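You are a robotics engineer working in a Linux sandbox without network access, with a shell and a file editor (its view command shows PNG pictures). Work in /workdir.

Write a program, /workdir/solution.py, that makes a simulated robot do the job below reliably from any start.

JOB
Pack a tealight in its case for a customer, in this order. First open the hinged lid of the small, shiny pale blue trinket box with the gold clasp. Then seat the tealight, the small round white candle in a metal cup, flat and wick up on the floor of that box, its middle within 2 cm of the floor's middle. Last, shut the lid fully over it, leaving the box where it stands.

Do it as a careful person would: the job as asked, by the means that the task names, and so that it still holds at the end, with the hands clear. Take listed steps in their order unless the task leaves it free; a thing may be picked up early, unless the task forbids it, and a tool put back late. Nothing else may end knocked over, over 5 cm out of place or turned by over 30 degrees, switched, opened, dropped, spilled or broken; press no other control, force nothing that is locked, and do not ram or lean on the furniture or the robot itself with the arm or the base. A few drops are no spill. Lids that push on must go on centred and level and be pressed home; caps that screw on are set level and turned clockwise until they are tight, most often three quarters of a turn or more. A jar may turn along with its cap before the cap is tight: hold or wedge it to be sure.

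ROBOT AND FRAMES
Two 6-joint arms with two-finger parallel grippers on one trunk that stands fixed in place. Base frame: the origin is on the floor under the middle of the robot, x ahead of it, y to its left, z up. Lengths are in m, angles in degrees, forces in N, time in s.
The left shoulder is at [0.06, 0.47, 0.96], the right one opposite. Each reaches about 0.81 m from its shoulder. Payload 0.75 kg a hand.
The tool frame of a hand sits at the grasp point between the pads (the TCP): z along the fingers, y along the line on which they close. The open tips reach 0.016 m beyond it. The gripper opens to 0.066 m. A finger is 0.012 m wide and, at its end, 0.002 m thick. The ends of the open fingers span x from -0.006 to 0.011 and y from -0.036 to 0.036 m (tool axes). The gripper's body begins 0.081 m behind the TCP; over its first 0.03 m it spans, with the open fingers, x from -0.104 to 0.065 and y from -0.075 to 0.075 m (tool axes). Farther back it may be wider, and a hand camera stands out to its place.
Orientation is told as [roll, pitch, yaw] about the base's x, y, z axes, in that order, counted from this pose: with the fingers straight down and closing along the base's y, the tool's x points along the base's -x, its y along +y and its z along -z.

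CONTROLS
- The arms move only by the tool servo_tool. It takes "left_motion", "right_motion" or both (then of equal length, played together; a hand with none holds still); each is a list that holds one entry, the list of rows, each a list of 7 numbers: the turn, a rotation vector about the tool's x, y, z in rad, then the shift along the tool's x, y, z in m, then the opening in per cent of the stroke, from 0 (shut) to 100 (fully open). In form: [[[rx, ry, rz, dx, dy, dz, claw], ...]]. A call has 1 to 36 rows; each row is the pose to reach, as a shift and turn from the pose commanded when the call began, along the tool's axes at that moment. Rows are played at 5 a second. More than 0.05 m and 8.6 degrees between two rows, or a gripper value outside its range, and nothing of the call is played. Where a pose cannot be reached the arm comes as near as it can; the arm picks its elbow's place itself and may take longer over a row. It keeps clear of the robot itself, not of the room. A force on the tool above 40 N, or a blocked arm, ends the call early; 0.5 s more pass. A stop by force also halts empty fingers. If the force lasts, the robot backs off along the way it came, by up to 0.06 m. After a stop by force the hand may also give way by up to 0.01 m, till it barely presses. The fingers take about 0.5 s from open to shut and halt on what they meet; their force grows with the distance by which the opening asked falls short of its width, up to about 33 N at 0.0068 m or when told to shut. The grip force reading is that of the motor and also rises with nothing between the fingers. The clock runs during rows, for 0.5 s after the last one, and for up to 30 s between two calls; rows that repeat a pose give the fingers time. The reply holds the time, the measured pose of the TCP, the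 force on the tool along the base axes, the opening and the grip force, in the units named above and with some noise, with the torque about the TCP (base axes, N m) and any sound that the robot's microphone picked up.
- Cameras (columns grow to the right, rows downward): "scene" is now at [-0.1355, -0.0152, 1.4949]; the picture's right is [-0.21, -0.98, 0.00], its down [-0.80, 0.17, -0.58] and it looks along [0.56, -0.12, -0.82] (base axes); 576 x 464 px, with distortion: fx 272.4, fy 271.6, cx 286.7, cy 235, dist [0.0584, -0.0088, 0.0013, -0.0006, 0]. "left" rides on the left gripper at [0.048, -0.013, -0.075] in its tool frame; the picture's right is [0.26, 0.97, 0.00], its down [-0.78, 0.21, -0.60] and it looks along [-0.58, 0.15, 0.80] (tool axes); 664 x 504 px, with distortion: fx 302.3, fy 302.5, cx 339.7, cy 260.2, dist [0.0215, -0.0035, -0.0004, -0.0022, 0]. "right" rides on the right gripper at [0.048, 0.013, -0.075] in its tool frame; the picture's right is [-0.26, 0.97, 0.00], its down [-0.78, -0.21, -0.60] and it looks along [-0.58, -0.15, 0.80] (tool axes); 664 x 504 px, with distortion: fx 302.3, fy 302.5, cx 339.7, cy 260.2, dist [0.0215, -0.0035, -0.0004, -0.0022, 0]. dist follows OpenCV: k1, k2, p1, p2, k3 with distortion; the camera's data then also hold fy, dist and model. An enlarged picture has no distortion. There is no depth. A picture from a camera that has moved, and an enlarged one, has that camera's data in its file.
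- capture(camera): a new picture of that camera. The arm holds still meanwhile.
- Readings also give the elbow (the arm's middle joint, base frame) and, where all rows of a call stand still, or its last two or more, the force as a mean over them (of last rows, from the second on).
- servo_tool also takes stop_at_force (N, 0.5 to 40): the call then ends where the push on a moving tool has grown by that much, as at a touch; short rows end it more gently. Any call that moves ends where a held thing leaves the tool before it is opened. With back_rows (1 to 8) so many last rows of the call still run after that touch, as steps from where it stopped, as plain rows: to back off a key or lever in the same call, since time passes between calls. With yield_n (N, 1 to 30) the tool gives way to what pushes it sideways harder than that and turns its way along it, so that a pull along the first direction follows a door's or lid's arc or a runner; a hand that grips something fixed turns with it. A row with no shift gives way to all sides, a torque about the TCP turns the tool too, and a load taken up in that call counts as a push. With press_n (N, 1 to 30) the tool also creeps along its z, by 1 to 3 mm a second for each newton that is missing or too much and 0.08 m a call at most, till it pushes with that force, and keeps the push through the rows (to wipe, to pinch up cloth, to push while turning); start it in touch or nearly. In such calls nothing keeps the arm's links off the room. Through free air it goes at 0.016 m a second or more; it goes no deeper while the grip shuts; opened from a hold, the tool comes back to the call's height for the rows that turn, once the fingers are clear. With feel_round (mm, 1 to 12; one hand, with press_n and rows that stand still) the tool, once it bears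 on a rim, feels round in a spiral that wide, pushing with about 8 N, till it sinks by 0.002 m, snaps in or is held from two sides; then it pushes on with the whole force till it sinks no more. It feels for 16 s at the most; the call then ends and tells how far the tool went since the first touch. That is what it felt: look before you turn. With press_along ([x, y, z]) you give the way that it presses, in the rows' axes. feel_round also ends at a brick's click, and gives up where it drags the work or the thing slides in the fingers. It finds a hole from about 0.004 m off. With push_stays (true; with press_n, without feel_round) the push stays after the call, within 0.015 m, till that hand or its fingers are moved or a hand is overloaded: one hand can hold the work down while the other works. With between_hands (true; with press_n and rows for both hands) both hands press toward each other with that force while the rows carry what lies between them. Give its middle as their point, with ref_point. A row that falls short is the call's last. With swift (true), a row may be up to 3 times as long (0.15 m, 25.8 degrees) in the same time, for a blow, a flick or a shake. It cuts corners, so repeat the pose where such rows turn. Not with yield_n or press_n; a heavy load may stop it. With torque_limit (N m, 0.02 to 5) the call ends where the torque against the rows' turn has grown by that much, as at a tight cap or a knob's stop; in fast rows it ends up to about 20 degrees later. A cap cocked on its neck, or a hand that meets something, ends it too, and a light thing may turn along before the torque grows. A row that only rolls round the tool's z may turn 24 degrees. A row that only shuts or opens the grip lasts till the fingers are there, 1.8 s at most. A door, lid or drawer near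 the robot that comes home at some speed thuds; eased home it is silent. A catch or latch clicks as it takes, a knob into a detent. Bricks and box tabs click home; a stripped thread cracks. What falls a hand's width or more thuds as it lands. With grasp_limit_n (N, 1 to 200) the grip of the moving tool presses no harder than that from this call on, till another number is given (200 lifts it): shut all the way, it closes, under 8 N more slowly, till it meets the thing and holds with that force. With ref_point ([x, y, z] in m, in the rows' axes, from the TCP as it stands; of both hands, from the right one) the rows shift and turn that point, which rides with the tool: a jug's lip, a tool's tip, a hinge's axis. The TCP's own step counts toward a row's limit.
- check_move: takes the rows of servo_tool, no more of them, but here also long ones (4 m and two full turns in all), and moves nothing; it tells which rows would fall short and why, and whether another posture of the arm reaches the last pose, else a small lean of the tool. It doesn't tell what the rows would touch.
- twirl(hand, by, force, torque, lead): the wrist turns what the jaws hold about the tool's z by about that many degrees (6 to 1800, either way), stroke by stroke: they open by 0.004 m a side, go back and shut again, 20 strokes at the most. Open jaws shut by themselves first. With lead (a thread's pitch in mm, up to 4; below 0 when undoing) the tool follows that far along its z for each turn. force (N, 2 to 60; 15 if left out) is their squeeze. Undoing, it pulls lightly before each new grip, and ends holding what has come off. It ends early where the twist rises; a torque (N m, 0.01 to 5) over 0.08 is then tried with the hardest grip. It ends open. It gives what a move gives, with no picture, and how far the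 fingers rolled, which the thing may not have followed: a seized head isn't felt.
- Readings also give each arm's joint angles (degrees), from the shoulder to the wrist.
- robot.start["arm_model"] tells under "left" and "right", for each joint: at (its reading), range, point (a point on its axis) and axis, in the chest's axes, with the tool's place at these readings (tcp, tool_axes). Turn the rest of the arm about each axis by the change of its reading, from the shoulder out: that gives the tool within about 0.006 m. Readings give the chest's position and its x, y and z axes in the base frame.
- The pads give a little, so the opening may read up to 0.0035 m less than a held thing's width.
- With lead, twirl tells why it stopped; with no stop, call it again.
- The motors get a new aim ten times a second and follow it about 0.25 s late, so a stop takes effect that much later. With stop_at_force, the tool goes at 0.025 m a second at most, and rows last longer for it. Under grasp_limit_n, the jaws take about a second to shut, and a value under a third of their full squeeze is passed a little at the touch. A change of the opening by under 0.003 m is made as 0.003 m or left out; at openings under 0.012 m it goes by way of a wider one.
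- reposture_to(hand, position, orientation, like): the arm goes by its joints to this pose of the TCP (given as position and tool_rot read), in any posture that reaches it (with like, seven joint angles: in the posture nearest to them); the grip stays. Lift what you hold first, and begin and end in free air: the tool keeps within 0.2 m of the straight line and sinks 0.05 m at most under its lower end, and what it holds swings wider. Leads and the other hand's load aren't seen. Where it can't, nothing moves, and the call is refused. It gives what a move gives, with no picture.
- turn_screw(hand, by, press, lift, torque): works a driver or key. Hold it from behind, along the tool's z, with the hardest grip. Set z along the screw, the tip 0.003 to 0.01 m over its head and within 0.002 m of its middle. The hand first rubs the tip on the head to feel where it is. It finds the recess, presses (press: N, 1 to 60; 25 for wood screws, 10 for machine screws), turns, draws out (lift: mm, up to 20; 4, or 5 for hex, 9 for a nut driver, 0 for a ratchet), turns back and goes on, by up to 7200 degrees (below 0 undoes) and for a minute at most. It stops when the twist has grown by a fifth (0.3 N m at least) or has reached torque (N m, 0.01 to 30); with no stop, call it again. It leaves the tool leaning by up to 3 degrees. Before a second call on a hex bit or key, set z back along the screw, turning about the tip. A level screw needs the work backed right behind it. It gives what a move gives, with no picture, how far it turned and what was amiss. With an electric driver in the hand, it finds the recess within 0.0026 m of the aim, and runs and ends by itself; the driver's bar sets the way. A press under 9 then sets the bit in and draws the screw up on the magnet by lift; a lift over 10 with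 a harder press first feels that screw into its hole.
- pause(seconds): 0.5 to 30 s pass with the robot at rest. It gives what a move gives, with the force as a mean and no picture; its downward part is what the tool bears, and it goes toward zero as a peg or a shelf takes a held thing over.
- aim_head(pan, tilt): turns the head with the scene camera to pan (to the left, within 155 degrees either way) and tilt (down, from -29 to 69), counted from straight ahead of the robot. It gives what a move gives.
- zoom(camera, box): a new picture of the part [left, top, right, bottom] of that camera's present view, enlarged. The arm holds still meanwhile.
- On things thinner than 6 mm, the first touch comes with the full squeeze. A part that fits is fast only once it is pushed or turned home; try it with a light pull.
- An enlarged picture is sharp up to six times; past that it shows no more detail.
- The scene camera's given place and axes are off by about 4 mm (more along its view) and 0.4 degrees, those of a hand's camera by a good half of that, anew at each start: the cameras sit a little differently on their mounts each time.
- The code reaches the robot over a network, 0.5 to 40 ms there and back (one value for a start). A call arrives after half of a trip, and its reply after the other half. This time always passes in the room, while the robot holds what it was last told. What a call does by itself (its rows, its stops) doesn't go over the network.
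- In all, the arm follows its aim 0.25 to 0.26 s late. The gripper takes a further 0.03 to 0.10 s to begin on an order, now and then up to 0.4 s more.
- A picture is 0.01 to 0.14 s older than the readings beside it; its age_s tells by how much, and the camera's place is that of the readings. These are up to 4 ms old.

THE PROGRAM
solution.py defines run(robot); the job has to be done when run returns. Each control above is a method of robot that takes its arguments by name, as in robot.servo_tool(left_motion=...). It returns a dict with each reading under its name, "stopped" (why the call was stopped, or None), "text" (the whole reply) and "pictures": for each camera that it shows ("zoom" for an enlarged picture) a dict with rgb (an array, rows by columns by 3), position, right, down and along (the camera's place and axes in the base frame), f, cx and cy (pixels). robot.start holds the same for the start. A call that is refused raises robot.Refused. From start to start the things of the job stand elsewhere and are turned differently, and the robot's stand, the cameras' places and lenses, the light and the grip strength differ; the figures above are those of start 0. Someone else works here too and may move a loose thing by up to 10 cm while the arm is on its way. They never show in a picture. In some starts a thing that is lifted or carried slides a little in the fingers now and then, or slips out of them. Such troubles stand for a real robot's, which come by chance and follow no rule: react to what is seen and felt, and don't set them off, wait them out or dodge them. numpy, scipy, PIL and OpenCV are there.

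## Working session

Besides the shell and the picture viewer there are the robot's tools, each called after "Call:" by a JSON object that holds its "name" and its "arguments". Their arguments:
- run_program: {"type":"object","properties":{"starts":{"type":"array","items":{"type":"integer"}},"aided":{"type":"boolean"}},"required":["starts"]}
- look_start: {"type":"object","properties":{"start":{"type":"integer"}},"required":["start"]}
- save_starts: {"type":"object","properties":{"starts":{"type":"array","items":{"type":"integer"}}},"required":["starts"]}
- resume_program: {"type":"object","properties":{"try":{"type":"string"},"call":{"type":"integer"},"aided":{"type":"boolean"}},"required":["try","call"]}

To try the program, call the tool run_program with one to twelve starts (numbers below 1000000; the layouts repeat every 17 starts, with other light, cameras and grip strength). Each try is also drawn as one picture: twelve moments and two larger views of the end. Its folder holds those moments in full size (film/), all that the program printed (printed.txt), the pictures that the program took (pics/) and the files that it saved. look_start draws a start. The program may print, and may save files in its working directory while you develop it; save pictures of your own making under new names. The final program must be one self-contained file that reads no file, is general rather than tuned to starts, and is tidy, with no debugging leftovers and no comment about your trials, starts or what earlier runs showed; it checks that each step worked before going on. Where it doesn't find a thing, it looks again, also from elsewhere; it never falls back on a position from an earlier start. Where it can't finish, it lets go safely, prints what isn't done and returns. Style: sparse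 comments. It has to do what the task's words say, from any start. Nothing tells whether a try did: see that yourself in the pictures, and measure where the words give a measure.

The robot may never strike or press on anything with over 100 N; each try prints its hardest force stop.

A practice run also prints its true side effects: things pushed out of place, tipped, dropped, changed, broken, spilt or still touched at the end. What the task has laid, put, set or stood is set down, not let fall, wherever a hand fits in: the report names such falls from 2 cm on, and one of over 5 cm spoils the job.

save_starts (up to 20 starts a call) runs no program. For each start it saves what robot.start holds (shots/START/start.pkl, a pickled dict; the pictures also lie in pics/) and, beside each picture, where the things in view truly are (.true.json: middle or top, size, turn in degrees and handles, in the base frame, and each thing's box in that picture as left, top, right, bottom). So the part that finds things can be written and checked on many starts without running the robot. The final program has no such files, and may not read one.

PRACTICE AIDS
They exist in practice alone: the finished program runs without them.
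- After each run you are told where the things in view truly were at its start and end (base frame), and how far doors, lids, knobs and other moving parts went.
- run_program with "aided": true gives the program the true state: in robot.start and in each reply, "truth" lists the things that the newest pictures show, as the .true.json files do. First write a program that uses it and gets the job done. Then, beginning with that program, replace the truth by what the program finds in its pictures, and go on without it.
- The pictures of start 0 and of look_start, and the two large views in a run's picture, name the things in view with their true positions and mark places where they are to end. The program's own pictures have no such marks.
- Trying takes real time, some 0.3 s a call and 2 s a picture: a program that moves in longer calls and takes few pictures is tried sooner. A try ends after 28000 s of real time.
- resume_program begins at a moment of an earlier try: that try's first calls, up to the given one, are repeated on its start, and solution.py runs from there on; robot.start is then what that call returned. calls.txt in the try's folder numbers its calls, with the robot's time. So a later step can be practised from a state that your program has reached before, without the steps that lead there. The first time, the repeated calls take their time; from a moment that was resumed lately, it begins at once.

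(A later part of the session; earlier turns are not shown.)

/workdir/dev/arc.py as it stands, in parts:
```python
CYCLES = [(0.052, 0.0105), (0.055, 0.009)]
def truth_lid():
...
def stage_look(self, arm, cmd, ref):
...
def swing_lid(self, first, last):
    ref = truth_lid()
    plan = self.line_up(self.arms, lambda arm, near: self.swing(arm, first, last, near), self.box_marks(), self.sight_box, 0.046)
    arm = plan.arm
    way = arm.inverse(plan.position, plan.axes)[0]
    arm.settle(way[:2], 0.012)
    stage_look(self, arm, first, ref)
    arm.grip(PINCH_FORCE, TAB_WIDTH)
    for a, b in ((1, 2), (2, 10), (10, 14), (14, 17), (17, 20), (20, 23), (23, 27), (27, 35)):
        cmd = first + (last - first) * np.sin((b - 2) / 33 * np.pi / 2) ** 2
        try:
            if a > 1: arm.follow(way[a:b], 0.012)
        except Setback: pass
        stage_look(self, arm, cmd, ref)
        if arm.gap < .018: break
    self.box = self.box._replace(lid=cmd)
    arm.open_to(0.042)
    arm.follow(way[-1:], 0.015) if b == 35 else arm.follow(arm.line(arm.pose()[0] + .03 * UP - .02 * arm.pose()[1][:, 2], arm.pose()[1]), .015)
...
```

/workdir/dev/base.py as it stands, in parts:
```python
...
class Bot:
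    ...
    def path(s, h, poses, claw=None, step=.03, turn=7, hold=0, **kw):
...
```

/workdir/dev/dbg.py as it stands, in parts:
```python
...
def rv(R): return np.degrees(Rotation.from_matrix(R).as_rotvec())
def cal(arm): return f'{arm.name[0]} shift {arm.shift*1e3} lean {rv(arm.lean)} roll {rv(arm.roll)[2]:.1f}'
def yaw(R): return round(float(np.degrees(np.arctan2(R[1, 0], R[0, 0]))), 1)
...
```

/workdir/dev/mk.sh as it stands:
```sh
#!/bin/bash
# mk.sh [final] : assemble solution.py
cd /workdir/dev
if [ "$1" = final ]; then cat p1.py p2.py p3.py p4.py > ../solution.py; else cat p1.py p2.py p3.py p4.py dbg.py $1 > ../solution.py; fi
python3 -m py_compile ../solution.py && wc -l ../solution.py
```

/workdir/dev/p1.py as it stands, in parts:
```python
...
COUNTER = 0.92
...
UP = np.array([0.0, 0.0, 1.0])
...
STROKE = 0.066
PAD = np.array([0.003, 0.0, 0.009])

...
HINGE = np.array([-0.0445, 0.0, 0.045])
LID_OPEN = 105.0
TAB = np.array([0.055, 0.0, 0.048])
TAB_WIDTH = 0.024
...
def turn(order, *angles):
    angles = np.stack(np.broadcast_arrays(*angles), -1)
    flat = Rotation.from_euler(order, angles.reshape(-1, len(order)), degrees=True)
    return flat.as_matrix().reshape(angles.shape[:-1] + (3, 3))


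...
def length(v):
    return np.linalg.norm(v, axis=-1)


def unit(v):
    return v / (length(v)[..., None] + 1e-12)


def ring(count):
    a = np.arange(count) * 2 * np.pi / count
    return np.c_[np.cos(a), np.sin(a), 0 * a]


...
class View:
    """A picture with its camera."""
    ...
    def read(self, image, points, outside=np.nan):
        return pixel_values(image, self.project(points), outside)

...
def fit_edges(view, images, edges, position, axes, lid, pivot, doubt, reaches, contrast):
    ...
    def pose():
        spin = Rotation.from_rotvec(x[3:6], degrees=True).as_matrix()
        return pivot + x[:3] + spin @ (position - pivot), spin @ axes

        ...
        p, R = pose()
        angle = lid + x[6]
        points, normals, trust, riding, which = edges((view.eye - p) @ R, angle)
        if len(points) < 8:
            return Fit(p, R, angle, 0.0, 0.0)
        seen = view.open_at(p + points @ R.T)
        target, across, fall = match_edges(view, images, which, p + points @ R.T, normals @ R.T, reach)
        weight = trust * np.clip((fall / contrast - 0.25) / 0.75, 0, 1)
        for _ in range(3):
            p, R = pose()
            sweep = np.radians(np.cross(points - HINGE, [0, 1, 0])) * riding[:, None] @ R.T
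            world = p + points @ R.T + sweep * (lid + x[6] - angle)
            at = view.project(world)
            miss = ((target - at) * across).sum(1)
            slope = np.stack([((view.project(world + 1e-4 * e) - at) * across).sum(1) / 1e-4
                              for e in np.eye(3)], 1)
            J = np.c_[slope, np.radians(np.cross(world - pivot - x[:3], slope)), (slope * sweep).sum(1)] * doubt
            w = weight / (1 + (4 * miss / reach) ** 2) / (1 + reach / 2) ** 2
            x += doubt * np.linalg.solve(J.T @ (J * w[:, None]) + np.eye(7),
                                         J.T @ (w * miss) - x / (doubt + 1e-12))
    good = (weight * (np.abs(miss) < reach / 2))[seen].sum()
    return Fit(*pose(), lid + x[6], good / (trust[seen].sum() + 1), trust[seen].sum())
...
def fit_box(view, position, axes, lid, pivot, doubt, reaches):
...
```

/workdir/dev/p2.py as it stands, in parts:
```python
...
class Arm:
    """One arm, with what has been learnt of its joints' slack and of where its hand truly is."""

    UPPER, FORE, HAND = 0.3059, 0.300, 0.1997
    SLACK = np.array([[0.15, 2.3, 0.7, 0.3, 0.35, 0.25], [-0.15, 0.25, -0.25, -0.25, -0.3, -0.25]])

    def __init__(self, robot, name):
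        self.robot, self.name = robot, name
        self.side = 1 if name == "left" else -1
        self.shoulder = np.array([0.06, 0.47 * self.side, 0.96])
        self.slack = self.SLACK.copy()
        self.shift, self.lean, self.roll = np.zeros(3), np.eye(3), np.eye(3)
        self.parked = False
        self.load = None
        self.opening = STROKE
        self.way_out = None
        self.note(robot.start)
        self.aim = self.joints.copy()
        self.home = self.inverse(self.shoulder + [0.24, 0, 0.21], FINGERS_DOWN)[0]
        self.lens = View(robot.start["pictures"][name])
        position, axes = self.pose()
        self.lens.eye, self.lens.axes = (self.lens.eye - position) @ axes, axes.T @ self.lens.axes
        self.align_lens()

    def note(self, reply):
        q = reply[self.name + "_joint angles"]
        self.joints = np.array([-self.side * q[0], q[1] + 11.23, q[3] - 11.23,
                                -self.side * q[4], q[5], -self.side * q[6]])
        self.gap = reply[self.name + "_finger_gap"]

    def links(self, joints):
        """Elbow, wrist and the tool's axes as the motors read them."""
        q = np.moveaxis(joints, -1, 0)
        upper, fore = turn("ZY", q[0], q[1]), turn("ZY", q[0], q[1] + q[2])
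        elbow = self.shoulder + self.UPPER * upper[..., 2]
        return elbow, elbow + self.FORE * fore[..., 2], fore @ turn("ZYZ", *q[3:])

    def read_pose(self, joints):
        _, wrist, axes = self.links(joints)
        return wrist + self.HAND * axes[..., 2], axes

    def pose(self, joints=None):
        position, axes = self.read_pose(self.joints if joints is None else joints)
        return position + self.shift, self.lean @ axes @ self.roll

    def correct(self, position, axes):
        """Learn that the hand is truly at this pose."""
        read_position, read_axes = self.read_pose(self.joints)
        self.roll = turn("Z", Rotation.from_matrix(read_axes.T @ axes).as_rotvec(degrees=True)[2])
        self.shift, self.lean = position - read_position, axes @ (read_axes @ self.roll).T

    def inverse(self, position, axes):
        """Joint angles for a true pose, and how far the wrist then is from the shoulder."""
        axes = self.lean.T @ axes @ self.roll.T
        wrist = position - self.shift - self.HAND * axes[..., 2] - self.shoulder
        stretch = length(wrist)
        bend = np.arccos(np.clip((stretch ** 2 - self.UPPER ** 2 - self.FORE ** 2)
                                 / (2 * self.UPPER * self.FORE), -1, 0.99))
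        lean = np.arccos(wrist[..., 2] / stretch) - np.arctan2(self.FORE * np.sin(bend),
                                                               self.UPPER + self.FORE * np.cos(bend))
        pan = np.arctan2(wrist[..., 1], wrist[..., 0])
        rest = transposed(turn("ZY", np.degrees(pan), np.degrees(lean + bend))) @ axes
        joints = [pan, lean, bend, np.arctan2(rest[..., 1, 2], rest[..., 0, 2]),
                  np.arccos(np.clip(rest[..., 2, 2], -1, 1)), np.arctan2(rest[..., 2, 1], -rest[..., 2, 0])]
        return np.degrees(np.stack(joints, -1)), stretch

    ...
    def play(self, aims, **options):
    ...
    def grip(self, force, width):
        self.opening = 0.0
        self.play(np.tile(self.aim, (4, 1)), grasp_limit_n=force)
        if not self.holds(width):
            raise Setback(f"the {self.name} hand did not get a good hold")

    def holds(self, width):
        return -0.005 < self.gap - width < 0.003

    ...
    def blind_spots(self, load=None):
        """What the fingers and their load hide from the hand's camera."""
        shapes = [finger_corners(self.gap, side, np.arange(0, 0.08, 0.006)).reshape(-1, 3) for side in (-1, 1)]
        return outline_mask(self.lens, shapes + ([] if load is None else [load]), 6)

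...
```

```bash
cd /workdir/runs; cat > /workdir/dev/arcs.sh <<'E'
for r in "$@"; do echo == $r; grep -E "\] arc|CYCLE|PLAN|SETB|heard|sight_box 0" /workdir/runs/$r/dbg.txt | sed -E 's/^\[[ 0-9.]+ c([0-9]+)\]/\1/; s/ +/ /g; s/\[ /[/g; s/ \]/]/g; s/arc //; s/servo_tool//; s/stopped in row//; s/the commanded.*one//' | cut -c1-130; done
E
bash /workdir/dev/arcs.sh 014_start1 014_start4 014_start2
```

```text
== 014_start1
9 CYCLE 0.052 0.0105
14 sight_box 0 0.72/74 lid 0.0 2.3 r shift [-2.1 1.3 4.5] lean [-1.3 -3.7 -0.2] roll 0.9
14 PLAN right 4 [38.8 54.7 69.5 0.1 2.7 180.] stretch 0.574
17 cmd 0 true -0 fit 1/0.67 tab [1.5 -0. 10.2] u 52 box [0. 0. 0.] yaw 0 seen [0. 0. 1.] gap 45.9
19 cmd 0 true -0 fit 0/0.68 tab [-0.9 -0.2 7.3] u 52 box [0. 0. 0.] yaw 0 seen [-1. 0. 1.] gap 23.7
21 cmd 14 true 12 fit 12/0.67 tab [-0.8 1.7 6.] u 35 box [1. 1. 0.] yaw 0 seen [1. -0. 0.] gap 24.1
23 cmd 30 true 29 fit 30/0.70 tab [-5.3 -0.5 4.9] u 12 box [-0. 1. 0.] yaw -1 seen [-0. 2. 0.] gap 24.1
25 cmd 44 true 50 fit 49/0.74 tab [-9.6 -0.2 8.] u -12 box [1. 0. 0.] yaw 0 seen [-1. 1. -1.] gap 22.2
26 SETBACK the right arm was stopped:  4 (right hand): the held thing left the tool; 
27 cmd 59 true 67 fit 66/0.80 tab [-9. -0.5 15.2] u -33 box [2. -1. 0.] yaw -1 seen [-2. 1. -2.] gap 0.0
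41 sight_box 0 0.63/140 lid 66.8 1.6 l shift [1.5 0.3 2.5] lean [0.8 -0.5 1.1] roll 4.7
41 PLAN left 2 [39.1 47.4 51.9 -0.3 0.1 180.] stretch 0.572
43 cmd 67 true 68 fit 67/0.57 tab [3.3 0.6 11.4] u -26 box [0. 0. 0.] yaw 0 seen [0. -1. -0.] gap 45.9
45 cmd 67 true 68 fit 67/0.55 tab [1.6 1. 9.4] u -27 box [0. 0. 0.] yaw 1 seen [1. -1. -1.] gap 24.1
47 cmd 58 true 61 fit 60/0.59 tab [3.1 1.6 11.3] u -19 box [1. -1. 0.] yaw 1 seen [2. -1. 1.] gap 24.1
49 cmd 47 true 51 fit 49/0.65 tab [2.9 1. 11.1] u -7 box [1. -1. 0.] yaw 1 seen [2. -1. -0.] gap 24.1
51 cmd 38 true 43 fit 42/0.76 tab [1.5 0.8 9.2] u 1 box [1. -1. 0.] yaw 1 seen [4. -1. 0.] gap 24.1
53 cmd 28 true 33 fit 33/0.76 tab [1.2 0.8 7.2] u 12 box [1. -1. 0.] yaw 1 seen [5. -1. 1.] gap 24.1
55 cmd 19 true 24 fit 23/0.62 tab [2.8 -0.9 5.5] u 23 box [1. -1. 0.] yaw 1 seen [6. -0. -1.] gap 24.1
57 cmd 9 true 11 fit 12/0.65 tab [1.5 1.8 11.4] u 36 box [-1. 2. 0.] yaw 1 seen [-1. 0. -6.] gap 24.1
59 cmd -0 true 1 fit 2/0.78 tab [3.1 0.8 9.1] u 49 box [-1. 2. 0.] yaw 0 seen [0. 0. -0.] gap 24.1
60 !!  None ['heard: thud']
64 CYCLE 0.055 0.009
71 sight_box 0 0.76/72 lid 0.0 1.1 l shift [1.1 -0.5 2.6] lean [1.2 -1.3 1.2] roll 4.7
71 PLAN left 3 [36.3 53.4 70.7 0.1 -1.1 180.] stretch 0.571
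75 cmd 0 true -0 fit 0/0.71 tab [-0.2 0.4 9.3] u 54 box [0. 0. 0.] yaw 0 seen [0. -1. 1.] gap 45.9
77 cmd 0 true -0 fit 0/0.71 tab [0.2 -0.2 9.] u 54 box [0. 0. 0.] yaw 0 seen [0. -1. 1.] gap 24.1
79 cmd 14 true 16 fit 15/0.68 tab [0.5 -0.9 9.3] u 34 box [0. 0. 0.] yaw 0 seen [1. 1. 1.] gap 24.1
81 cmd 30 true 33 fit 33/0.74 tab [0.3 0.7 10.5] u 11 box [1. 0. 0.] yaw 0 seen [3. -1. 0.] gap 24.1
83 cmd 44 true 48 fit 45/0.72 tab [2.2 0.1 12.7] u -7 box [1. 1. 0.] yaw 0 seen [-1. -1. -1.] gap 24.1
85 cmd 59 true 61 fit 59/0.66 tab [3.8 1.9 11.6] u -25 box [1. 1. 0.] yaw 0 seen [-1. -2. -0.] gap 24.1
87 cmd 73 true 76 fit 76/0.78 tab [4.4 0.6 13.3] u -46 box [1. 3. 0.] yaw -1 seen [1. -0. -3.] gap 24.1
89 cmd 89 true 92 fit 92/0.93 tab [4.1 0.1 12.4] u -67 box [1. 3. 0.] yaw -1 seen [1. -1. -2.] gap 24.1
91 cmd 103 true 105 fit 105/0.91 tab [5.6 0.5 12.2] u -85 box [0. 3. 0.] yaw -1 seen [0. -2. -3.] gap 24.1
103 sight_box 0 0.69/34 lid 101.1 2.1 l shift [-4.8 -2.1 3.6] lean [-0.5 -3.6 2.3] roll 5.0
103 PLAN left 4 [36.5 54.5 72.3 0.2 -1.1 180.] stretch 0.573
108 cmd 101 true 105 fit 103/0.90 tab [7.7 -0.5 9.8] u -84 box [0. 0. 0.] yaw 0 seen [3. 0. -1.] gap 45.9
110 cmd 101 true 105 fit 104/0.81 tab [10.8 1.4 10.7] u -85 box [-1. -1. 0.] yaw 1 seen [3. -2. -1.] gap 24.1
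112 cmd 87 true 90 fit 88/0.91 tab [9.4 1.5 11.2] u -64 box [-1. -1. 0.] yaw 1 seen [2. -0. -0.] gap 24.1
114 cmd 71 true 73 fit 71/0.67 tab [7.6 1.5 11.4] u -41 box [-1. -1. 0.] yaw 1 seen [1. -0. 2.] gap 24.1
116 cmd 57 true 59 fit 57/0.57 tab [6.7 1.5 11.7] u -22 box [-1. -1. 0.] yaw 1 seen [0. 0. 3.] gap 24.1
118 cmd 43 true 46 fit 42/0.75 tab [5.5 0.8 11.8] u -3 box [-0. -2. 0.] yaw 0 seen [0. -0. 5.] gap 24.1
120 cmd 29 true 31 fit 29/0.72 tab [4.2 0.8 7.8] u 16 box [0. -3. 0.] yaw -1 seen [4. 1. 6.] gap 24.1
122 cmd 14 true 11 fit 10/0.51 tab [6.4 1.7 7.8] u 40 box [-2. -1. 0.] yaw -1 seen [4. -1. 7.] gap 24.1
123 !!  None ['heard: thud']
124 cmd -0 true -0 fit -1/0.74 tab [7. 1.9 8.9] u 56 box [-2. -1. 0.] yaw -1 seen [5. -1. 8.] gap 24.1
== 014_start4
9 CYCLE 0.052 0.0105
15 sight_box 0 0.86/72 lid 0.0 2.4 l shift [6.7 -5.5 5.8] lean [-4.3 2.8 -0.5] roll 0.1
15 PLAN left 4 [9.9 31.4 52.3 -2.1 0.6 180.] stretch 0.571
20 cmd 0 true -0 fit 0/0.86 tab [3.7 0.6 8.4] u 80 box [0. -1. 0.] yaw 0 seen [0. 0. -0.] gap 46.1
22 cmd 0 true 0 fit 1/0.77 tab [4.5 1.5 8.8] u 79 box [-1. -0. 0.] yaw 1 seen [1. -1. 0.] gap 24.0
24 cmd 14 true 13 fit 13/0.73 tab [3.2 0.6 9.7] u 62 box [-2. -0. 0.] yaw 0 seen [-1. 0. -1.] gap 24.1
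26 cmd 30 true 30 fit 32/0.73 tab [4.4 -0.5 2.1] u 35 box [-2. -0. 0.] yaw 0 seen [7. 3. -3.] gap 24.0
28 cmd 44 true 48 fit 45/0.59 tab [1.6 -0.3 9.9] u 16 box [0. -1. 0.] yaw 1 seen [1. 2. -3.] gap 24.0
30 cmd 59 true 64 fit 64/0.62 tab [-2.5 0.1 11.5] u -8 box [5. -1. 0.] yaw 1 seen [5. 3. -5.] gap 24.0
32 cmd 73 true 77 fit 76/0.63 tab [1.8 0.4 17.1] u -26 box [6. -3. 0.] yaw 2 seen [3. 1. -8.] gap 24.0
34 cmd 89 true 92 fit 92/0.80 tab [7.6 0.1 20.6] u -48 box [6. -4. 0.] yaw 2 seen [2. 2. -10.] gap 24.0
36 cmd 103 true 104 fit 104/0.50 tab [4.7 -0. 16.] u -64 box [5. -4. 0.] yaw 2 seen [-2. 1. -4.] gap 24.0
46 sight_box 0 0.88/64 lid 103.8 2.7 l shift [11.2 1.4 16.3] lean [-6.1 1.2 -0.7] roll -0.9
46 PLAN left 4 [6.9 29.2 51.7 -2.1 1.1 180.] stretch 0.571
50 cmd 104 true 105 fit 104/0.84 tab [1.8 -1.5 9.6] u -65 box [0. 0. 0.] yaw 0 seen [1. 2. 1.] gap 46.1
52 cmd 104 true 104 fit 103/0.85 tab [4. 0.2 12.2] u -64 box [-1. -2. 0.] yaw 2 seen [-1. -1. 1.] gap 24.0
54 cmd 89 true 91 fit 90/0.81 tab [3.8 0.3 12.1] u -45 box [-1. -1. 0.] yaw 1 seen [-0. -1. 1.] gap 24.0
56 cmd 73 true 76 fit 74/0.83 tab [4.7 0.3 9.7] u -22 box [2. 2. 2.] yaw 1 seen [4. -1. 5.] gap 24.0
58 cmd 59 true 60 fit 58/0.63 tab [7.7 0.3 7.4] u -1 box [3. 2. 0.] yaw 0 seen [6. -2. 6.] gap 24.0
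59 !!   4 (left hand): the held thing left the tool;  ['heard: thud']
59 SETBACK the left arm was stopped:  4 (left hand): the held thing left the tool; 
60 cmd 44 true -0 fit -0/0.94 tab [54.4 2.5 51.4] u 66 box [-4. 1. 0.] yaw 0 seen [1. -3. 7.] gap 0.0
65 CYCLE 0.055 0.009
70 sight_box 0 0.88/79 lid 0.0 0.9 l shift [5.9 -5.9 6.2] lean [-4.1 3.1 -0.4] roll 0.3
70 PLAN left 4 [6.4 29.4 52.8 -1.7 0.3 180.] stretch 0.571
72 cmd 0 true -0 fit 1/0.87 tab [0.3 0.5 6.8] u 83 box [0. 0. 0.] yaw 0 seen [2. 0. 1.] gap 45.7
74 cmd 0 true -0 fit 1/0.79 tab [-0.1 1.3 3.6] u 83 box [1. 0. 0.] yaw 0 seen [1. 0. 2.] gap 22.3
76 cmd 14 true 19 fit 19/0.61 tab [-2.6 -0. 2.7] u 58 box [-1. -1. 0.] yaw 0 seen [-1. 1. -1.] gap 22.3
78 cmd 30 true 40 fit 39/0.71 tab [-4.8 -0.7 0.1] u 31 box [4. -1. 0.] yaw 0 seen [5. 1. -1.] gap 22.3
79 SETBACK the left arm was stopped:  4 (left hand): the held thing left the tool; 
80 cmd 44 true 61 fit 60/0.65 tab [-11.7 -0.4 4.2] u 3 box [15. -3. 0.] yaw 1 seen [15. 0. -3.] gap 20.2
81 SETBACK the left arm was stopped:  4 (left hand): the held thing left the tool; 
82 cmd 59 true 77 fit 75/0.62 tab [-7.1 -1.5 18.9] u -20 box [16. -2. 0.] yaw 1 seen [16. 2. -5.] gap 0.7
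92 sight_box 0 0.65/132 lid 76.5 0.6 l shift [8.8 -2.3 14.2] lean [-4.6 1.8 -0.9] roll 0.0
92 PLAN left 4 [8.1 29.4 46. -4.2 0.3 180.] stretch 0.572
94 cmd 77 true 78 fit 77/0.71 tab [3.4 -0.3 12.] u -25 box [0. 0. 0.] yaw 0 seen [0. 0. -0.] gap 46.1
96 cmd 77 true 76 fit 76/0.69 tab [3.7 -1. 11.3] u -24 box [0. 0. 0.] yaw 0 seen [-1. 1. 1.] gap 26.4
98 cmd 66 true 66 fit 65/0.58 tab [4.2 0.7 11.4] u -9 box [-0. 1. 0.] yaw 0 seen [-0. 1. 1.] gap 24.0
100 cmd 54 true 53 fit 53/0.62 tab [3.7 0. 7.6] u 7 box [-0. 1. 0.] yaw 0 seen [3. 1. 5.] gap 24.0
102 cmd 44 true 41 fit 38/0.66 tab [8.2 -0.7 9.3] u 25 box [-0. 1. 0.] yaw 0 seen [2. 2. 6.] gap 24.0
104 cmd 33 true 30 fit 30/0.59 tab [7.1 -0.3 9.2] u 38 box [0. 0. 0.] yaw 0 seen [4. 0. 7.] gap 24.0
106 cmd 22 true 15 fit 16/0.75 tab [5.8 0. 14.5] u 58 box [-1. -0. 0.] yaw 1 seen [1. -1. 6.] gap 24.0
108 cmd 10 true 1 fit 2/0.75 tab [6.4 0.5 16.6] u 77 box [-0. 1. 0.] yaw 1 seen [3. -0. 9.] gap 24.0
109 !!  None ['heard: thud']
110 cmd -0 true -0 fit 1/0.75 tab [6.3 0.8 16.9] u 81 box [-0. 1. 0.] yaw 1 seen [3. -1. 9.] gap 24.0
== 014_start2
9 CYCLE 0.052 0.0105
14 sight_box 0 0.87/64 lid 0.0 2.0 r shift [0.4 1. -0.] lean [-0.9 -0.9 -0.4] roll -2.4
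14 PLAN right 6 [-16.3 -32.2 -48.7 0. -0.5 0.] stretch 0.577
19 cmd 0 true -0 fit 1/0.78 tab [4.6 -0.4 5.1] u -105 box [-2. -0. 0.] yaw 0 seen [-2. -0. -0.] gap 45.9
21 cmd 0 true 0 fit 1/0.83 tab [4.9 0.8 4.5] u -105 box [-3. 0. 0.] yaw 1 seen [-3. 0. -0.] gap 22.9
23 cmd 14 true 14 fit 14/0.86 tab [5.8 0.8 5.4] u -96 box [-4. 1. 0.] yaw 1 seen [-4. 1. 1.] gap 22.9
25 cmd 30 true 30 fit 31/0.87 tab [5.9 0.7 5.5] u -85 box [-4. 1. 0.] yaw 1 seen [-5. 1. 1.] gap 22.2
27 cmd 44 true 45 fit 46/0.83 tab [6. 0.3 4.2] u -73 box [-4. 1. 0.] yaw 1 seen [-3. 1. 1.] gap 22.3
29 cmd 59 true 61 fit 62/0.86 tab [6.7 0.6 3.6] u -62 box [-4. 1. 0.] yaw 1 seen [-2. 1. 1.] gap 22.3
31 cmd 73 true 75 fit 77/0.79 tab [8.1 0.4 3.7] u -51 box [-5. 2. 0.] yaw 1 seen [-2. 1. 2.] gap 22.3
33 cmd 89 true 91 fit 92/0.77 tab [9.6 -0.7 4.4] u -41 box [-7. 4. 0.] yaw -1 seen [-4. 1. 3.] gap 22.3
35 cmd 103 true 105 fit 106/0.63 tab [10.3 -0.9 5.1] u -32 box [-7. 5. 0.] yaw -1 seen [-4. -0. 4.] gap 22.3
46 sight_box 0 0.55/92 lid 105.1 1.6 r shift [-4.1 2.4 -2.] lean [-0.7 -0.3 -0.7] roll -3.9
46 PLAN right 5 [-15.6 -31.1 -47.9 10.3 -0.9 0.] stretch 0.575
51 cmd 105 true 105 fit 106/0.69 tab [4.8 -0.8 10.6] u -32 box [0. 0. 0.] yaw 0 seen [0. -1. 1.] gap 46.2
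52 SETBACK the right hand did not get a good hold
56 CYCLE 0.055 0.009
61 sight_box 0 0.56/98 lid 104.8 0.9 r shift [-3.6 1.8 -1.3] lean [-1.3 -0.3 -0.9] roll -3.5
61 PLAN right 5 [-16.9 -29.9 -42.8 0.2 -0.3 0.] stretch 0.571
65 cmd 105 true 105 fit 105/0.65 tab [4. -1.5 10.6] u -27 box [0. 0. 0.] yaw 0 seen [0. -1. 2.] gap 45.8
67 cmd 105 true 104 fit 104/0.64 tab [1.4 -0.4 10.7] u -28 box [1. -1. 0.] yaw 0 seen [1. -1. 2.] gap 23.9
69 cmd 90 true 88 fit 88/0.78 tab [0.5 -0.3 11.4] u -40 box [1. -1. 0.] yaw 0 seen [0. 0. 1.] gap 23.9
71 cmd 74 true 69 fit 70/0.83 tab [-0.5 0. 13.] u -55 box [1. -1. 0.] yaw 0 seen [-1. 0. 0.] gap 23.9
73 cmd 60 true 54 fit 54/0.90 tab [-1. 0. 14.6] u -67 box [1. -1. 0.] yaw 0 seen [-1. 2. 0.] gap 24.0
75 cmd 45 true 38 fit 38/0.72 tab [0.1 -0.1 16.1] u -79 box [1. -1. 0.] yaw 0 seen [-1. 1. 0.] gap 23.9
77 cmd 30 true 23 fit 23/0.78 tab [1.1 0.2 16.7] u -91 box [2. -1. 0.] yaw 0 seen [-0. 1. 1.] gap 24.0
79 cmd 14 true 6 fit 6/0.88 tab [2.2 0. 17.8] u -103 box [4. -1. 0.] yaw -1 seen [2. 0. -0.] gap 23.9
80 !!  None ['heard: thud']
81 cmd -0 true -0 fit 0/0.87 tab [4.1 0. 11.1] u -107 box [6. -1. 0.] yaw -1 seen [3. 1. -0.] gap 24.0
94 sight_box 0 0.88/61 lid 0.0 1.2 r shift [0.4 1.7 -1.4] lean [-1.9 -1.2 -0.7] roll -2.3
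94 PLAN right 5 [-17.5 -35.4 -53.1 0.1 -0.3 0.] stretch 0.571
97 cmd 0 true -0 fit 0/0.71 tab [5.1 0.4 7.5] u -107 box [0. 0. 0.] yaw 0 seen [0. 0. -0.] gap 45.9
99 cmd 0 true 0 fit 1/0.81 tab [5.3 -0.1 7.4] u -107 box [0. 0. 0.] yaw 0 seen [-1. -1. -0.] gap 24.0
101 cmd 14 true 14 fit 14/0.77 tab [5.8 0. 8.1] u -98 box [0. 0. 0.] yaw 0 seen [0. -1. -0.] gap 24.0
103 cmd 30 true 31 fit 31/0.84 tab [6. 0.1 8.6] u -87 box [0. 0. 0.] yaw 0 seen [-0. -1. 1.] gap 24.0
105 cmd 44 true 46 fit 46/0.82 tab [5.9 -0.2 8.4] u -77 box [1. 1. 0.] yaw 0 seen [1. -1. 0.] gap 24.0
107 cmd 59 true 61 fit 61/0.86 tab [6.1 0.1 8.7] u -66 box [1. -0. 0.] yaw 1 seen [2. -2. 1.] gap 24.0
109 cmd 73 true 76 fit 76/0.81 tab [6.7 -0.3 9.3] u -56 box [1. 2. 0.] yaw 0 seen [3. -2. 1.] gap 24.0
111 cmd 89 true 92 fit 92/0.74 tab [7.8 -0.9 10.1] u -45 box [-0. 4. 0.] yaw -0 seen [1. -2. 2.] gap 23.9
113 cmd 103 true 103 fit 104/0.63 tab [8.5 -1.6 10.9] u -39 box [-5. 6. 0.] yaw -1 seen [-4. -1. 2.] gap 24.0
```

```bash
cd /workdir/dev; cat > /tmp/ds.py <<'E'
import pickle,glob,sys,os
exec(open('/workdir/dev/p1.py').read()+open('/workdir/dev/p2.py').read())
class R: pass
def truth_box(o):
    for t in o.get('truth', []):
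        if t['name']=='blue trinket box lid':
            x=unit(np.cross(UP,np.array(t['axis']))); A=np.c_[x,np.cross(UP,x),UP]
            p=np.array(t['pivot'])-A@HINGE; p[2]=COUNTER
            return p,A,t['now']
def do(run):
    st,LOG=pickle.load(open(run+'/log.pkl','rb'))
    r=R(); r.start=st
    arms={n:Arm(r,n) for n in('left','right')}
    out=[];prev={n:arms[n].joints.copy() for n in arms}; dirs={n:np.zeros(6) for n in arms}
    for i,(n,k,o) in enumerate(LOG):
        for nm,a in arms.items():
            if nm+'_joint angles' in o:
                a.note(o); d=a.joints-prev[nm]; dirs[nm]=np.where(abs(d)>.25,np.sign(d),dirs[nm]); prev[nm]=np.where(abs(d)>.25,a.joints,prev[nm])
        if n!='capture' or k['camera']=='scene': continue
        tb=truth_box(o)
        if tb is None: continue
        a=arms[k['camera']]; v=View(o['pictures'][a.name]); p,A=a.pose()
        if length(p-tb[0])>.25: continue
        v.eye,v.axes=p+A@a.lens.eye,A@a.lens.axes
        held=abs(a.gap-.0375)<.003
        v.hidden=a.blind_spots(np.array([.004,0,.012])+.024*np.vstack([ring(12),ring(12)@turn('Y',90),ring(12)@turn('X',90)]) if held else None)
        offs=np.vstack([np.zeros(3),.012*ring(6)])@v.axes.T
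        f=max((fit_box(v,tb[0]+d,tb[1],tb[2],p+d,[.012]*3+[3]*3+[.3],(30,20,12,8,5,3)) for d in offs),key=lambda f:f.score)
        f=fit_box(v,f.position,f.axes,f.lid,p,[.02]*3+[6]*3+[.3],(8,5,3,3))
        if f.score<.5: continue
        spin=tb[1]@f.axes.T; P=tb[0]+spin@(p-f.position); Q=spin@A
        a.correct(P,Q)
        out.append(dict(run=os.path.basename(run),call=i+1,arm=a.name,q=a.joints.copy(),P=P,Q=Q,score=f.score,seen=f.seen,gap=a.gap,lid=tb[2],dirs=dirs[a.name].copy(),box=tb[0],A=tb[1],dist=length(p-tb[0])))
    return out
if __name__=='__main__':
    from multiprocessing import Pool
    runs=[r for r in sorted(glob.glob('/workdir/runs/0*')) if int(os.path.basename(r)[:3])>=8 and os.path.exists(r+'/log.pkl')]
    D=sum(Pool(2).map(do,runs,1),[])
    pickle.dump(D,open('/tmp/ds.pkl','wb')); print(len(D))
E
OMP_NUM_THREADS=1 python3 /tmp/ds.py
```

```text
262
```

```bash
cd /workdir/dev; cat > /tmp/an.py <<'E'
import pickle
exec(open('/workdir/dev/p1.py').read()+open('/workdir/dev/p2.py').read())
np.set_printoptions(suppress=True,precision=1,linewidth=200)
D=pickle.load(open('/tmp/ds.pkl','rb'))
def mk(n):
    a=Arm.__new__(Arm); a.side=1 if n=='left' else -1; a.shoulder=np.array([.06,.47*a.side,.96]); a.shift,a.lean,a.roll=np.zeros(3),np.eye(3),np.eye(3); return a
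AR={n:mk(n) for n in('left','right')}
if __name__=='__main__':
  last=None
  for d in D:
    if d['run'] not in('014_start4','014_start1','013_start3'): continue
    if d['score']<.65: continue
    a=AR[d['arm']]; q=a.inverse(d['P'],d['Q'])[0]; dq=(q-d['q']+180)%360-180
    p,R=a.read_pose(d['q'])
    if d['run']!=last: print(d['run']); last=d['run']
    if d['call']<64 or d['run']=='014_start1' and d['call']%4<2: print(d['call'],d['arm'][0],'q',d['q'].round().astype(int),'dq',dq,'dp',((d['P']-p)*1e3).round().astype(int),d['dirs'].astype(int)[:3])
E
python3 /tmp/an.py | sed -E 's/ +/ /g'
```

```text
013_start3
12 l q [-49 26 75 -3 46 6] dq [ 0.2 -0.6 0.8 -0.3 -0.1 -1.4] dp [-2 3 0] [-1 1 -1]
14 l q [-50 28 76 -3 43 7] dq [ 0. -0.4 1. 0.1 -1. -2.1] dp [-1 2 -1] [-1 1 1]
37 l q [-47 45 39 -7 68 10] dq [ 0. -3.1 6.3 -0.3 -5.1 -1.7] dp [-3 4 -2] [ 1 1 -1]
39 l q [-51 49 36 0 68 5] dq [-0.1 -1.4 3.1 0.4 -2.4 -2.6] dp [-1 2 -2] [-1 1 -1]
45 l q [-51 49 38 0 67 5] dq [-0.1 -1.5 3.3 0.3 -2.4 -2.5] dp [-2 2 -2] [-1 -1 1]
51 l q [-53 29 64 -4 36 6] dq [-0.1 -1.3 2.5 0.1 -1.9 -2.5] dp [-3 4 -1] [-1 1 -1]
53 l q [-51 46 39 -2 37 6] dq [-0.2 0.3 -0.9 1.2 1.5 -3.9] dp [-1 0 0] [ 1 1 -1]
014_start1
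12 r q [ 68 49 39 -38 88 85] dq [ 1.3 1.5 -2.1 -4.1 1.7 1.8] dp [0 4 6] [ 1 1 -1]
14 r q [ 66 48 44 -34 83 84] dq [ 1.2 2. -2.6 -4.3 1.9 2.4] dp [3 4 4] [-1 -1 1]
19 r q [ 64 50 44 -34 81 84] dq [ 1.1 1.4 -1.8 -3.8 1.7 2. ] dp [2 2 4] [-1 1 -1]
21 r q [ 65 50 42 -39 84 83] dq [ 1. 1.2 -1.6 -3.5 1.5 1.8] dp [1 2 5] [ 1 1 -1]
23 r q [ 66 50 40 -44 85 82] dq [ 1.2 2. -2.4 -4.4 1.7 1.6] dp [1 5 4] [ 1 -1 -1]
25 r q [ 65 50 38 -48 85 80] dq [ 1.4 1. -0.4 -4.6 0.6 2.2] dp [-1 4 5] [-1 -1 -1]
27 r q [ 64 50 38 -52 84 79] dq [ 1.2 2.5 -3.9 -3.7 2.3 1.3] dp [-1 7 7] [-1 -1 -1]
36 l q [-63 42 42 36 62 -52] dq [ 0.3 1.9 -4.6 -0.5 3.8 6.8] dp [5 2 5] [-1 1 -1]
51 l q [-63 40 52 36 56 -61] dq [-0.1 1.3 -2.1 1.8 1.8 4.1] dp [6 0 1] [-1 -1 1]
53 l q [-63 40 55 35 55 -61] dq [-0.2 1.2 -1.6 2.2 1.5 3.7] dp [6 1 0] [-1 -1 1]
57 l q [-64 41 59 33 54 -63] dq [-0.5 -0.9 1.9 3.9 -1.2 1.9] dp [2 3 4] [-1 1 1]
59 l q [-63 41 60 32 53 -63] dq [-0.4 1.4 -2.5 2.1 2.9 3.7] dp [5 0 2] [1 1 1]
68 l q [-64 38 57 28 60 -59] dq [-0.3 0.7 -1.5 1.9 2.1 3.8] dp [3 2 4] [-1 1 -1]
77 l q [-63 42 58 28 56 -60] dq [-0.5 1.5 -2.7 2.1 2.7 3.5] dp [ 4 -1 2] [ 1 1 -1]
81 l q [-64 39 57 37 54 -64] dq [-0.2 1. -1.4 2.5 1.3 3.4] dp [5 0 2] [-1 -1 -1]
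89 l q [-60 47 46 56 44 -72] dq [-0. 0.8 -1.7 0.8 0.7 5.4] dp [ 3 -1 5] [ 1 1 -1]
100 l q [-62 45 50 53 43 -72] dq [-0.1 1.1 -2.5 0.2 2. 5.3] dp [ 3 -1 4] [-1 1 -1]
108 l q [-58 50 42 57 39 -71] dq [-0.2 1.4 -2.7 0.7 1.7 5.3] dp [ 3 -2 4] [1 1 1]
112 l q [-59 47 45 50 42 -66] dq [-0.3 1.5 -3.1 0.8 2.4 5.1] dp [ 4 -1 4] [-1 -1 1]
120 l q [-62 40 55 32 54 -58] dq [-0.1 1.3 -1.9 2.1 1.8 3.6] dp [6 1 0] [-1 -1 1]
124 l q [-61 43 54 23 58 -53] dq [-0.3 1. -1.6 2.1 1.9 3.9] dp [4 1 1] [ 1 1 -1]
014_start4
12 l q [-43 41 44 -8 88 56] dq [ 2.2 -1.4 1.5 -5.5 -0.5 2.2] dp [-2 3 8] [-1 1 -1]
15 l q [-43 42 48 -2 85 56] dq [ 2.3 -1.8 2.8 -6. -2.1 2.3] dp [-2 2 4] [ 1 1 -1]
20 l q [-44 43 49 -2 82 55] dq [ 2.4 -1.5 2.1 -6. -1.4 2.9] dp [0 3 5] [-1 1 1]
22 l q [-44 43 49 -2 82 55] dq [ 2.2 -2. 3. -6.4 -2. 2.6] dp [-4 2 4] [-1 1 -1]
24 l q [-42 41 49 -7 81 58] dq [ 2.2 -0.3 -0.5 -5.3 1.1 3.2] dp [1 3 8] [ 1 -1 -1]
26 l q [-41 40 48 -13 81 60] dq [ 2.6 -2. 3.9 -8. -3.8 3.3] dp [ 0 -2 6] [ 1 -1 -1]
28 l q [-40 40 45 -18 82 60] dq [ 2.2 -1.7 2.9 -6.2 -2. 2.8] dp [0 2 8] [ 1 -1 -1]
32 l q [-40 41 42 -28 78 60] dq [ 2. -1.8 2. -5.2 -0.9 1.4] dp [ 1 5 14] [ 1 1 -1]
34 l q [-41 42 43 -34 72 62] dq [ 2.1 -1.6 1.7 -5.5 -0.7 2.4] dp [ 4 6 16] [-1 1 1]
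36 l q [-42 42 45 -40 66 65] dq [ 2.1 -1.5 2. -5.8 -0.7 2.9] dp [ 5 7 15] [-1 1 1]
44 l q [-38 31 53 -32 76 61] dq [ 2.2 -1.2 0.9 -5.3 -0.1 2.1] dp [ 2 5 15] [-1 1 -1]
46 l q [-43 44 39 -36 70 58] dq [ 2.2 -2.3 3.5 -6.6 -1.9 3.7] dp [ 4 7 16] [-1 1 -1]
50 l q [-43 43 45 -37 65 62] dq [ 2.1 -1.9 3.1 -6.7 -1.7 4.4] dp [ 5 6 15] [-1 -1 1]
52 l q [-43 43 45 -37 65 62] dq [ 2.4 0. -0.9 -5.6 1.7 2.1] dp [ 7 6 15] [-1 -1 -1]
54 l q [-42 43 42 -32 72 58] dq [ 2. -1.2 0.9 -5. -0.2 1.5] dp [ 4 6 16] [ 1 -1 -1]
56 l q [-42 42 40 -25 78 56] dq [ 1.8 -1.4 1.6 -4.8 -0.6 1.4] dp [ 1 4 12] [ 1 -1 -1]
60 l q [-42 42 42 -15 84 56] dq [ 2.1 -1.7 2.1 -5.4 -1.1 1.8] dp [-1 3 10] [1 1 1]
```

```bash
cd /workdir/dev; cat > /tmp/an2.py <<'E'
exec(open('/tmp/an.py').read().split("if __name__")[0])
from scipy.optimize import least_squares
D=[d for d in D if d['score']>.62]
key=lambda d:(d['run'].split('_')[1],d['arm'])
keys=sorted({key(d) for d in D})
def jac(a,q):
    p,R=a.read_pose(q); P,Q=a.read_pose(q+.01*np.eye(6))
    return np.r_[((P-p)*1e3/.01).T,(Rotation.from_matrix(Q@R.T).as_rotvec(degrees=True)/.01).T]
def feats(a,q):
    e,w,R=a.links(q); h=w+.09*R[:,2]; J=jac(a,q); ax=J[3:].T
    g=np.array([0,0,-1.]); piv=[a.shoulder,a.shoulder,e,w,w,w]
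    t=lambda j,p: np.cross(p-piv[j],g)@ax[j]
    F=np.zeros((6,5))
    F[1,0]=(1.9*t(1,e)+1.3*t(1,w)+.8*t(1,h)-1.0*t(1,e))*9.8/5   # rough torque
    F[2,1]=(1.3*t(2,w)+.8*t(2,h))*9.8/5
    F[3,2]=t(3,h)*10; F[4,3]=t(4,h)*10; F[3,4]=np.tanh(t(3,h)/.01)
    return F
for d in D:
    a=AR[d['arm']]; p,R=a.read_pose(d['q']); d['J']=jac(a,d['q']); d['F']=feats(a,d['q'])
    d['y']=np.r_[(d['P']-p)*1e3,Rotation.from_matrix(d['Q']@R.T).as_rotvec(degrees=True)]
sig=np.array([1.3,1.3,1.3,.6,.6,.6])
def fit(flex,dirs,prior=np.array([1.5,1.5,2.5,3.5,3,3.5]),sh=2.):
    n=len(keys)*9; m=n+11; A=[];y=[]
    for d in D:
        r=np.zeros((6,m)); k=keys.index(key(d))*9
        r[:,k:k+6]=d['J']; r[:3,k+6:k+9]=np.eye(3); r[:,n:n+5]=d['J']@d['F']*flex; r[:,n+5:]=d['J']*d['dirs']*dirs
        A.append(r/sig[:,None]); y.append(d['y']/sig)
    A=np.vstack(A);y=np.concatenate(y); P=np.r_[np.tile(np.r_[prior,sh,sh,sh],len(keys)),[3]*11]; w=np.ones(len(y))
    for _ in range(6):
        H=A.T@(A*w[:,None])+np.diag(1/P**2); x=np.linalg.solve(H,A.T@(w*y)); r=y-A@x; w=np.repeat(1/(1+(r.reshape(-1,6)**2).mean(1)/4),6)
    r=r.reshape(-1,6)*sig
    print('flex',flex,'dirs',dirs,'rms',np.sqrt((r**2).mean(0)).round(2).tolist(),'mad',(1.48*np.median(abs(r),0)).round(2).tolist(),'\n  k',x[n:].round(2).tolist(),'\n  sd',np.sqrt(np.diag(np.linalg.inv(H)))[n:].round(2).tolist())
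    return x[:n].reshape(-1,9),r
if __name__=='__main__':
  r=np.array([d['y']-np.mean([e['y'] for e in D if key(e)==key(d)],0) for d in D]); print('const',np.sqrt((r**2).mean(0)).round(2).tolist())
  b,r=fit(0,0); fit(1,0); fit(1,1)
  for k,x in zip(keys,b): print(k,sum(key(d)==k for d in D),x)
E
python3 /tmp/an2.py
```

```text
const [1.87, 1.74, 2.75, 0.83, 0.56, 0.68]
flex 0 dirs 0 rms [1.27, 1.2, 1.88, 0.73, 0.56, 0.61] mad [0.85, 0.77, 1.41, 0.49, 0.29, 0.32] 
  k [0.0, 0.0, 0.0, 0.0, 0.0, 0.0, 0.0, 0.0, 0.0, 0.0, 0.0] 
  sd [3.0, 3.0, 3.0, 3.0, 3.0, 3.0, 3.0, 3.0, 3.0, 3.0, 3.0]
flex 1 dirs 0 rms [1.26, 1.19, 1.85, 0.74, 0.56, 0.61] mad [0.86, 0.73, 1.28, 0.49, 0.31, 0.32] 
  k [0.12, -0.01, -0.43, 0.23, 0.18, 0.0, 0.0, 0.0, 0.0, 0.0, 0.0] 
  sd [0.05, 0.41, 0.28, 0.27, 0.12, 3.0, 3.0, 3.0, 3.0, 3.0, 3.0]
flex 1 dirs 1 rms [1.25, 1.18, 1.76, 0.74, 0.56, 0.61] mad [0.81, 0.73, 1.26, 0.48, 0.3, 0.33] 
  k [0.14, -0.06, -0.43, 0.22, 0.16, -0.01, -0.06, -0.0, -0.01, 0.0, -0.0] 
  sd [0.05, 0.41, 0.29, 0.27, 0.12, 0.01, 0.01, 0.02, 0.03, 0.03, 0.04]
('start0', 'left') 2 [ 1.3 -0.8 -0.  -3.   0.6 -0.3  0.2  0.4  0.2]
('start0', 'right') 7 [ 0.9 -1.   1.2 -0.5 -2.9  0.8 -1.2 -1.2  0.6]
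('start1', 'left') 26 [-0.7  0.3 -0.5  2.6  1.7  2.9  4.5 -1.5  0.3]
('start1', 'right') 15 [ 1.2  0.6 -0.2 -4.1  0.5  2.5 -0.2  1.9  1.2]
('start11', 'left') 42 [ 0.6 -0.5  0.5 -2.8 -2.1 -1.5 -3.4  3.5 -1.7]
('start12', 'left') 5 [ 1.3 -1.1  1.3 -4.4 -1.4 -1.7 -2.   4.3 -1.2]
('start12', 'right') 5 [-0.8  0.8 -1.1  0.9  2.4 -2.7  0.8 -0.   1.1]
('start15', 'left') 14 [-0.5  0.1  0.2  0.9 -0.3 -5.  -1.   0.4 -1.4]
('start2', 'left') 1 [-0.7 -0.6  0.9  0.5 -1.8 -0.8 -0.5  0.3 -0.2]
('start2', 'right') 41 [ 0.9 -0.1  0.5 -2.8  0.4 -0.9  1.5  3.   2.1]
('start3', 'left') 7 [-0.1 -0.3  0.6  0.2 -0.7 -2.4 -1.5  2.2 -0.9]
('start4', 'left') 36 [ 2.  -1.1  0.8 -5.6 -0.7  1.9 -0.7  2.7 -1.8]
('start5', 'left') 3 [-0.5 -0.9  1.6  0.8 -2.1 -1.4 -1.9  1.9 -0.9]
('start5', 'right') 21 [-0.3 -0.5  0.8  1.1 -1.4  3.6 -1.9 -0.9  1.6]
('start6', 'left') 5 [ 0.7 -0.2  0.5 -1.7 -0.  -0.8 -0.3  1.7 -0.3]
('start6', 'right') 2 [ 0.1 -0.8  1.7  0.5 -2.4 -1.8 -0.4 -0.4 -0.4]
('start7', 'left') 4 [ 0.  -0.6  0.5 -0.3 -0.6  0.1 -0.9  2.1 -0.7]
('start7', 'right') 3 [-1.7 -0.5  0.2  4.8  0.6 -1.9 -0.4 -1.1 -0.1]
```

```bash
cd /workdir/dev; python3 - <<'E'
s=open('p2.py').read()
s=s.replace('''    SLACK = np.array([[0.15, 2.3, 0.7, 0.3, 0.35, 0.25], [-0.15, 0.25, -0.25, -0.25, -0.3, -0.25]])
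''','''    SLACK = np.array([[0.15, 2.3, 0.7, 0.3, 0.35, 0.25], [-0.15, 0.25, -0.25, -0.25, -0.3, -0.25]])
    DOUBT = np.array([1.2, 0.8, 1.2, 3.0, 2.0, 2.5, 0.004, 0.004, 0.002])
''')
s=s.replace('''        self.shift, self.lean, self.roll = np.zeros(3), np.eye(3), np.eye(3)
''','''        self.offsets, self.shift, self.doubt = np.zeros(6), np.zeros(3), np.diag(self.DOUBT ** 2)
''')
old=s[s.index("    def pose(self, joints=None):"):s.index("        stretch = length(wrist)")]
new='''    def pose(self, joints=None):
        position, axes = self.read_pose((self.joints if joints is None else joints) + self.offsets)
        return position + self.shift, axes

    def correct(self, position, axes):
        """Learn the joints' offsets from a sighting of where the hand truly is (a Kalman step)."""
        def apart(p, R):
            return np.concatenate([p - origin, Rotation.from_matrix(R @ frame.T).as_rotvec(degrees=True)], -1)

        origin, frame = self.pose()
        slopes = np.c_[apart(*self.pose(self.joints + 0.01 * np.eye(6))).T / 0.01, np.eye(6, 3)]
        self.doubt += np.diag((self.DOUBT * np.repeat([0.1, 0.5], [6, 3])) ** 2)
        noise = np.diag(np.repeat([0.001, 0.6], 3) ** 2)
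        gain = self.doubt @ slopes.T @ np.linalg.inv(slopes @ self.doubt @ slopes.T + noise)
        change = gain @ apart(position, axes)
        self.offsets, self.shift = self.offsets + change[:6], self.shift + change[6:]
        self.doubt -= gain @ slopes @ self.doubt

    def inverse(self, position, axes):
        """Joint angles for a true pose, and how far the wrist then is from the shoulder."""
        wrist = position - self.shift - self.HAND * axes[..., 2] - self.shoulder
'''
s=s.replace(old,new)
s=s.replace("        return np.degrees(np.stack(joints, -1)), stretch","        return np.degrees(np.stack(joints, -1)) - self.offsets, stretch")
s=s.replace('''        self.play(np.tile(self.aim, (4, 1)), grasp_limit_n=force)
        if not self.holds(width):
''','''        for _ in range(3):
            self.play(np.tile(self.aim, (4, 1)), grasp_limit_n=force)
            if self.gap < width + 0.001:
                break
        if not self.holds(width):
''')
open('p2.py','w').write(s)
s=open('p1.py').read()
s=s.replace("PAD = np.array([0.003, 0.0, 0.009])","PAD = np.array([0.003, 0.0, 0.012])").replace("TAB = np.array([0.055, 0.0, 0.048])","TAB = np.array([0.052, 0.0, 0.048])")
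open('p1.py','w').write(s)
s=open('dbg.py').read()
s=s.replace("def cal(arm): return f'{arm.name[0]} shift {arm.shift*1e3} lean {rv(arm.lean)} roll {rv(arm.roll)[2]:.1f}'","def cal(arm): return f'{arm.name[0]} shift {arm.shift*1e3} dq {arm.offsets}'")
open('dbg.py','w').write(s)
s=open('arc.py').read()
s=s.replace("CYCLES = [(0.052, 0.0105), (0.055, 0.009)]","CYCLES = [(0.052, 0.012), (0.0535, 0.012)]").replace("((1, 2), (2, 10), (10, 14), (14, 17), (17, 20), (20, 23), (23, 27), (27, 35))","((1, 2), (2, 13), (13, 18), (18, 23), (23, 35))").replace("    stage_look(self, arm, first, ref)\n","")
open('arc.py','w').write(s)
E
grep "c52" ../runs/014_start2/dbg.txt; bash mk.sh arc.py
```

```text
[ 76.9 c52] SETBACK the right hand did not get a good hold
[ 76.9 c52] grip right 0.0328 2.2
1237 ../solution.py
```

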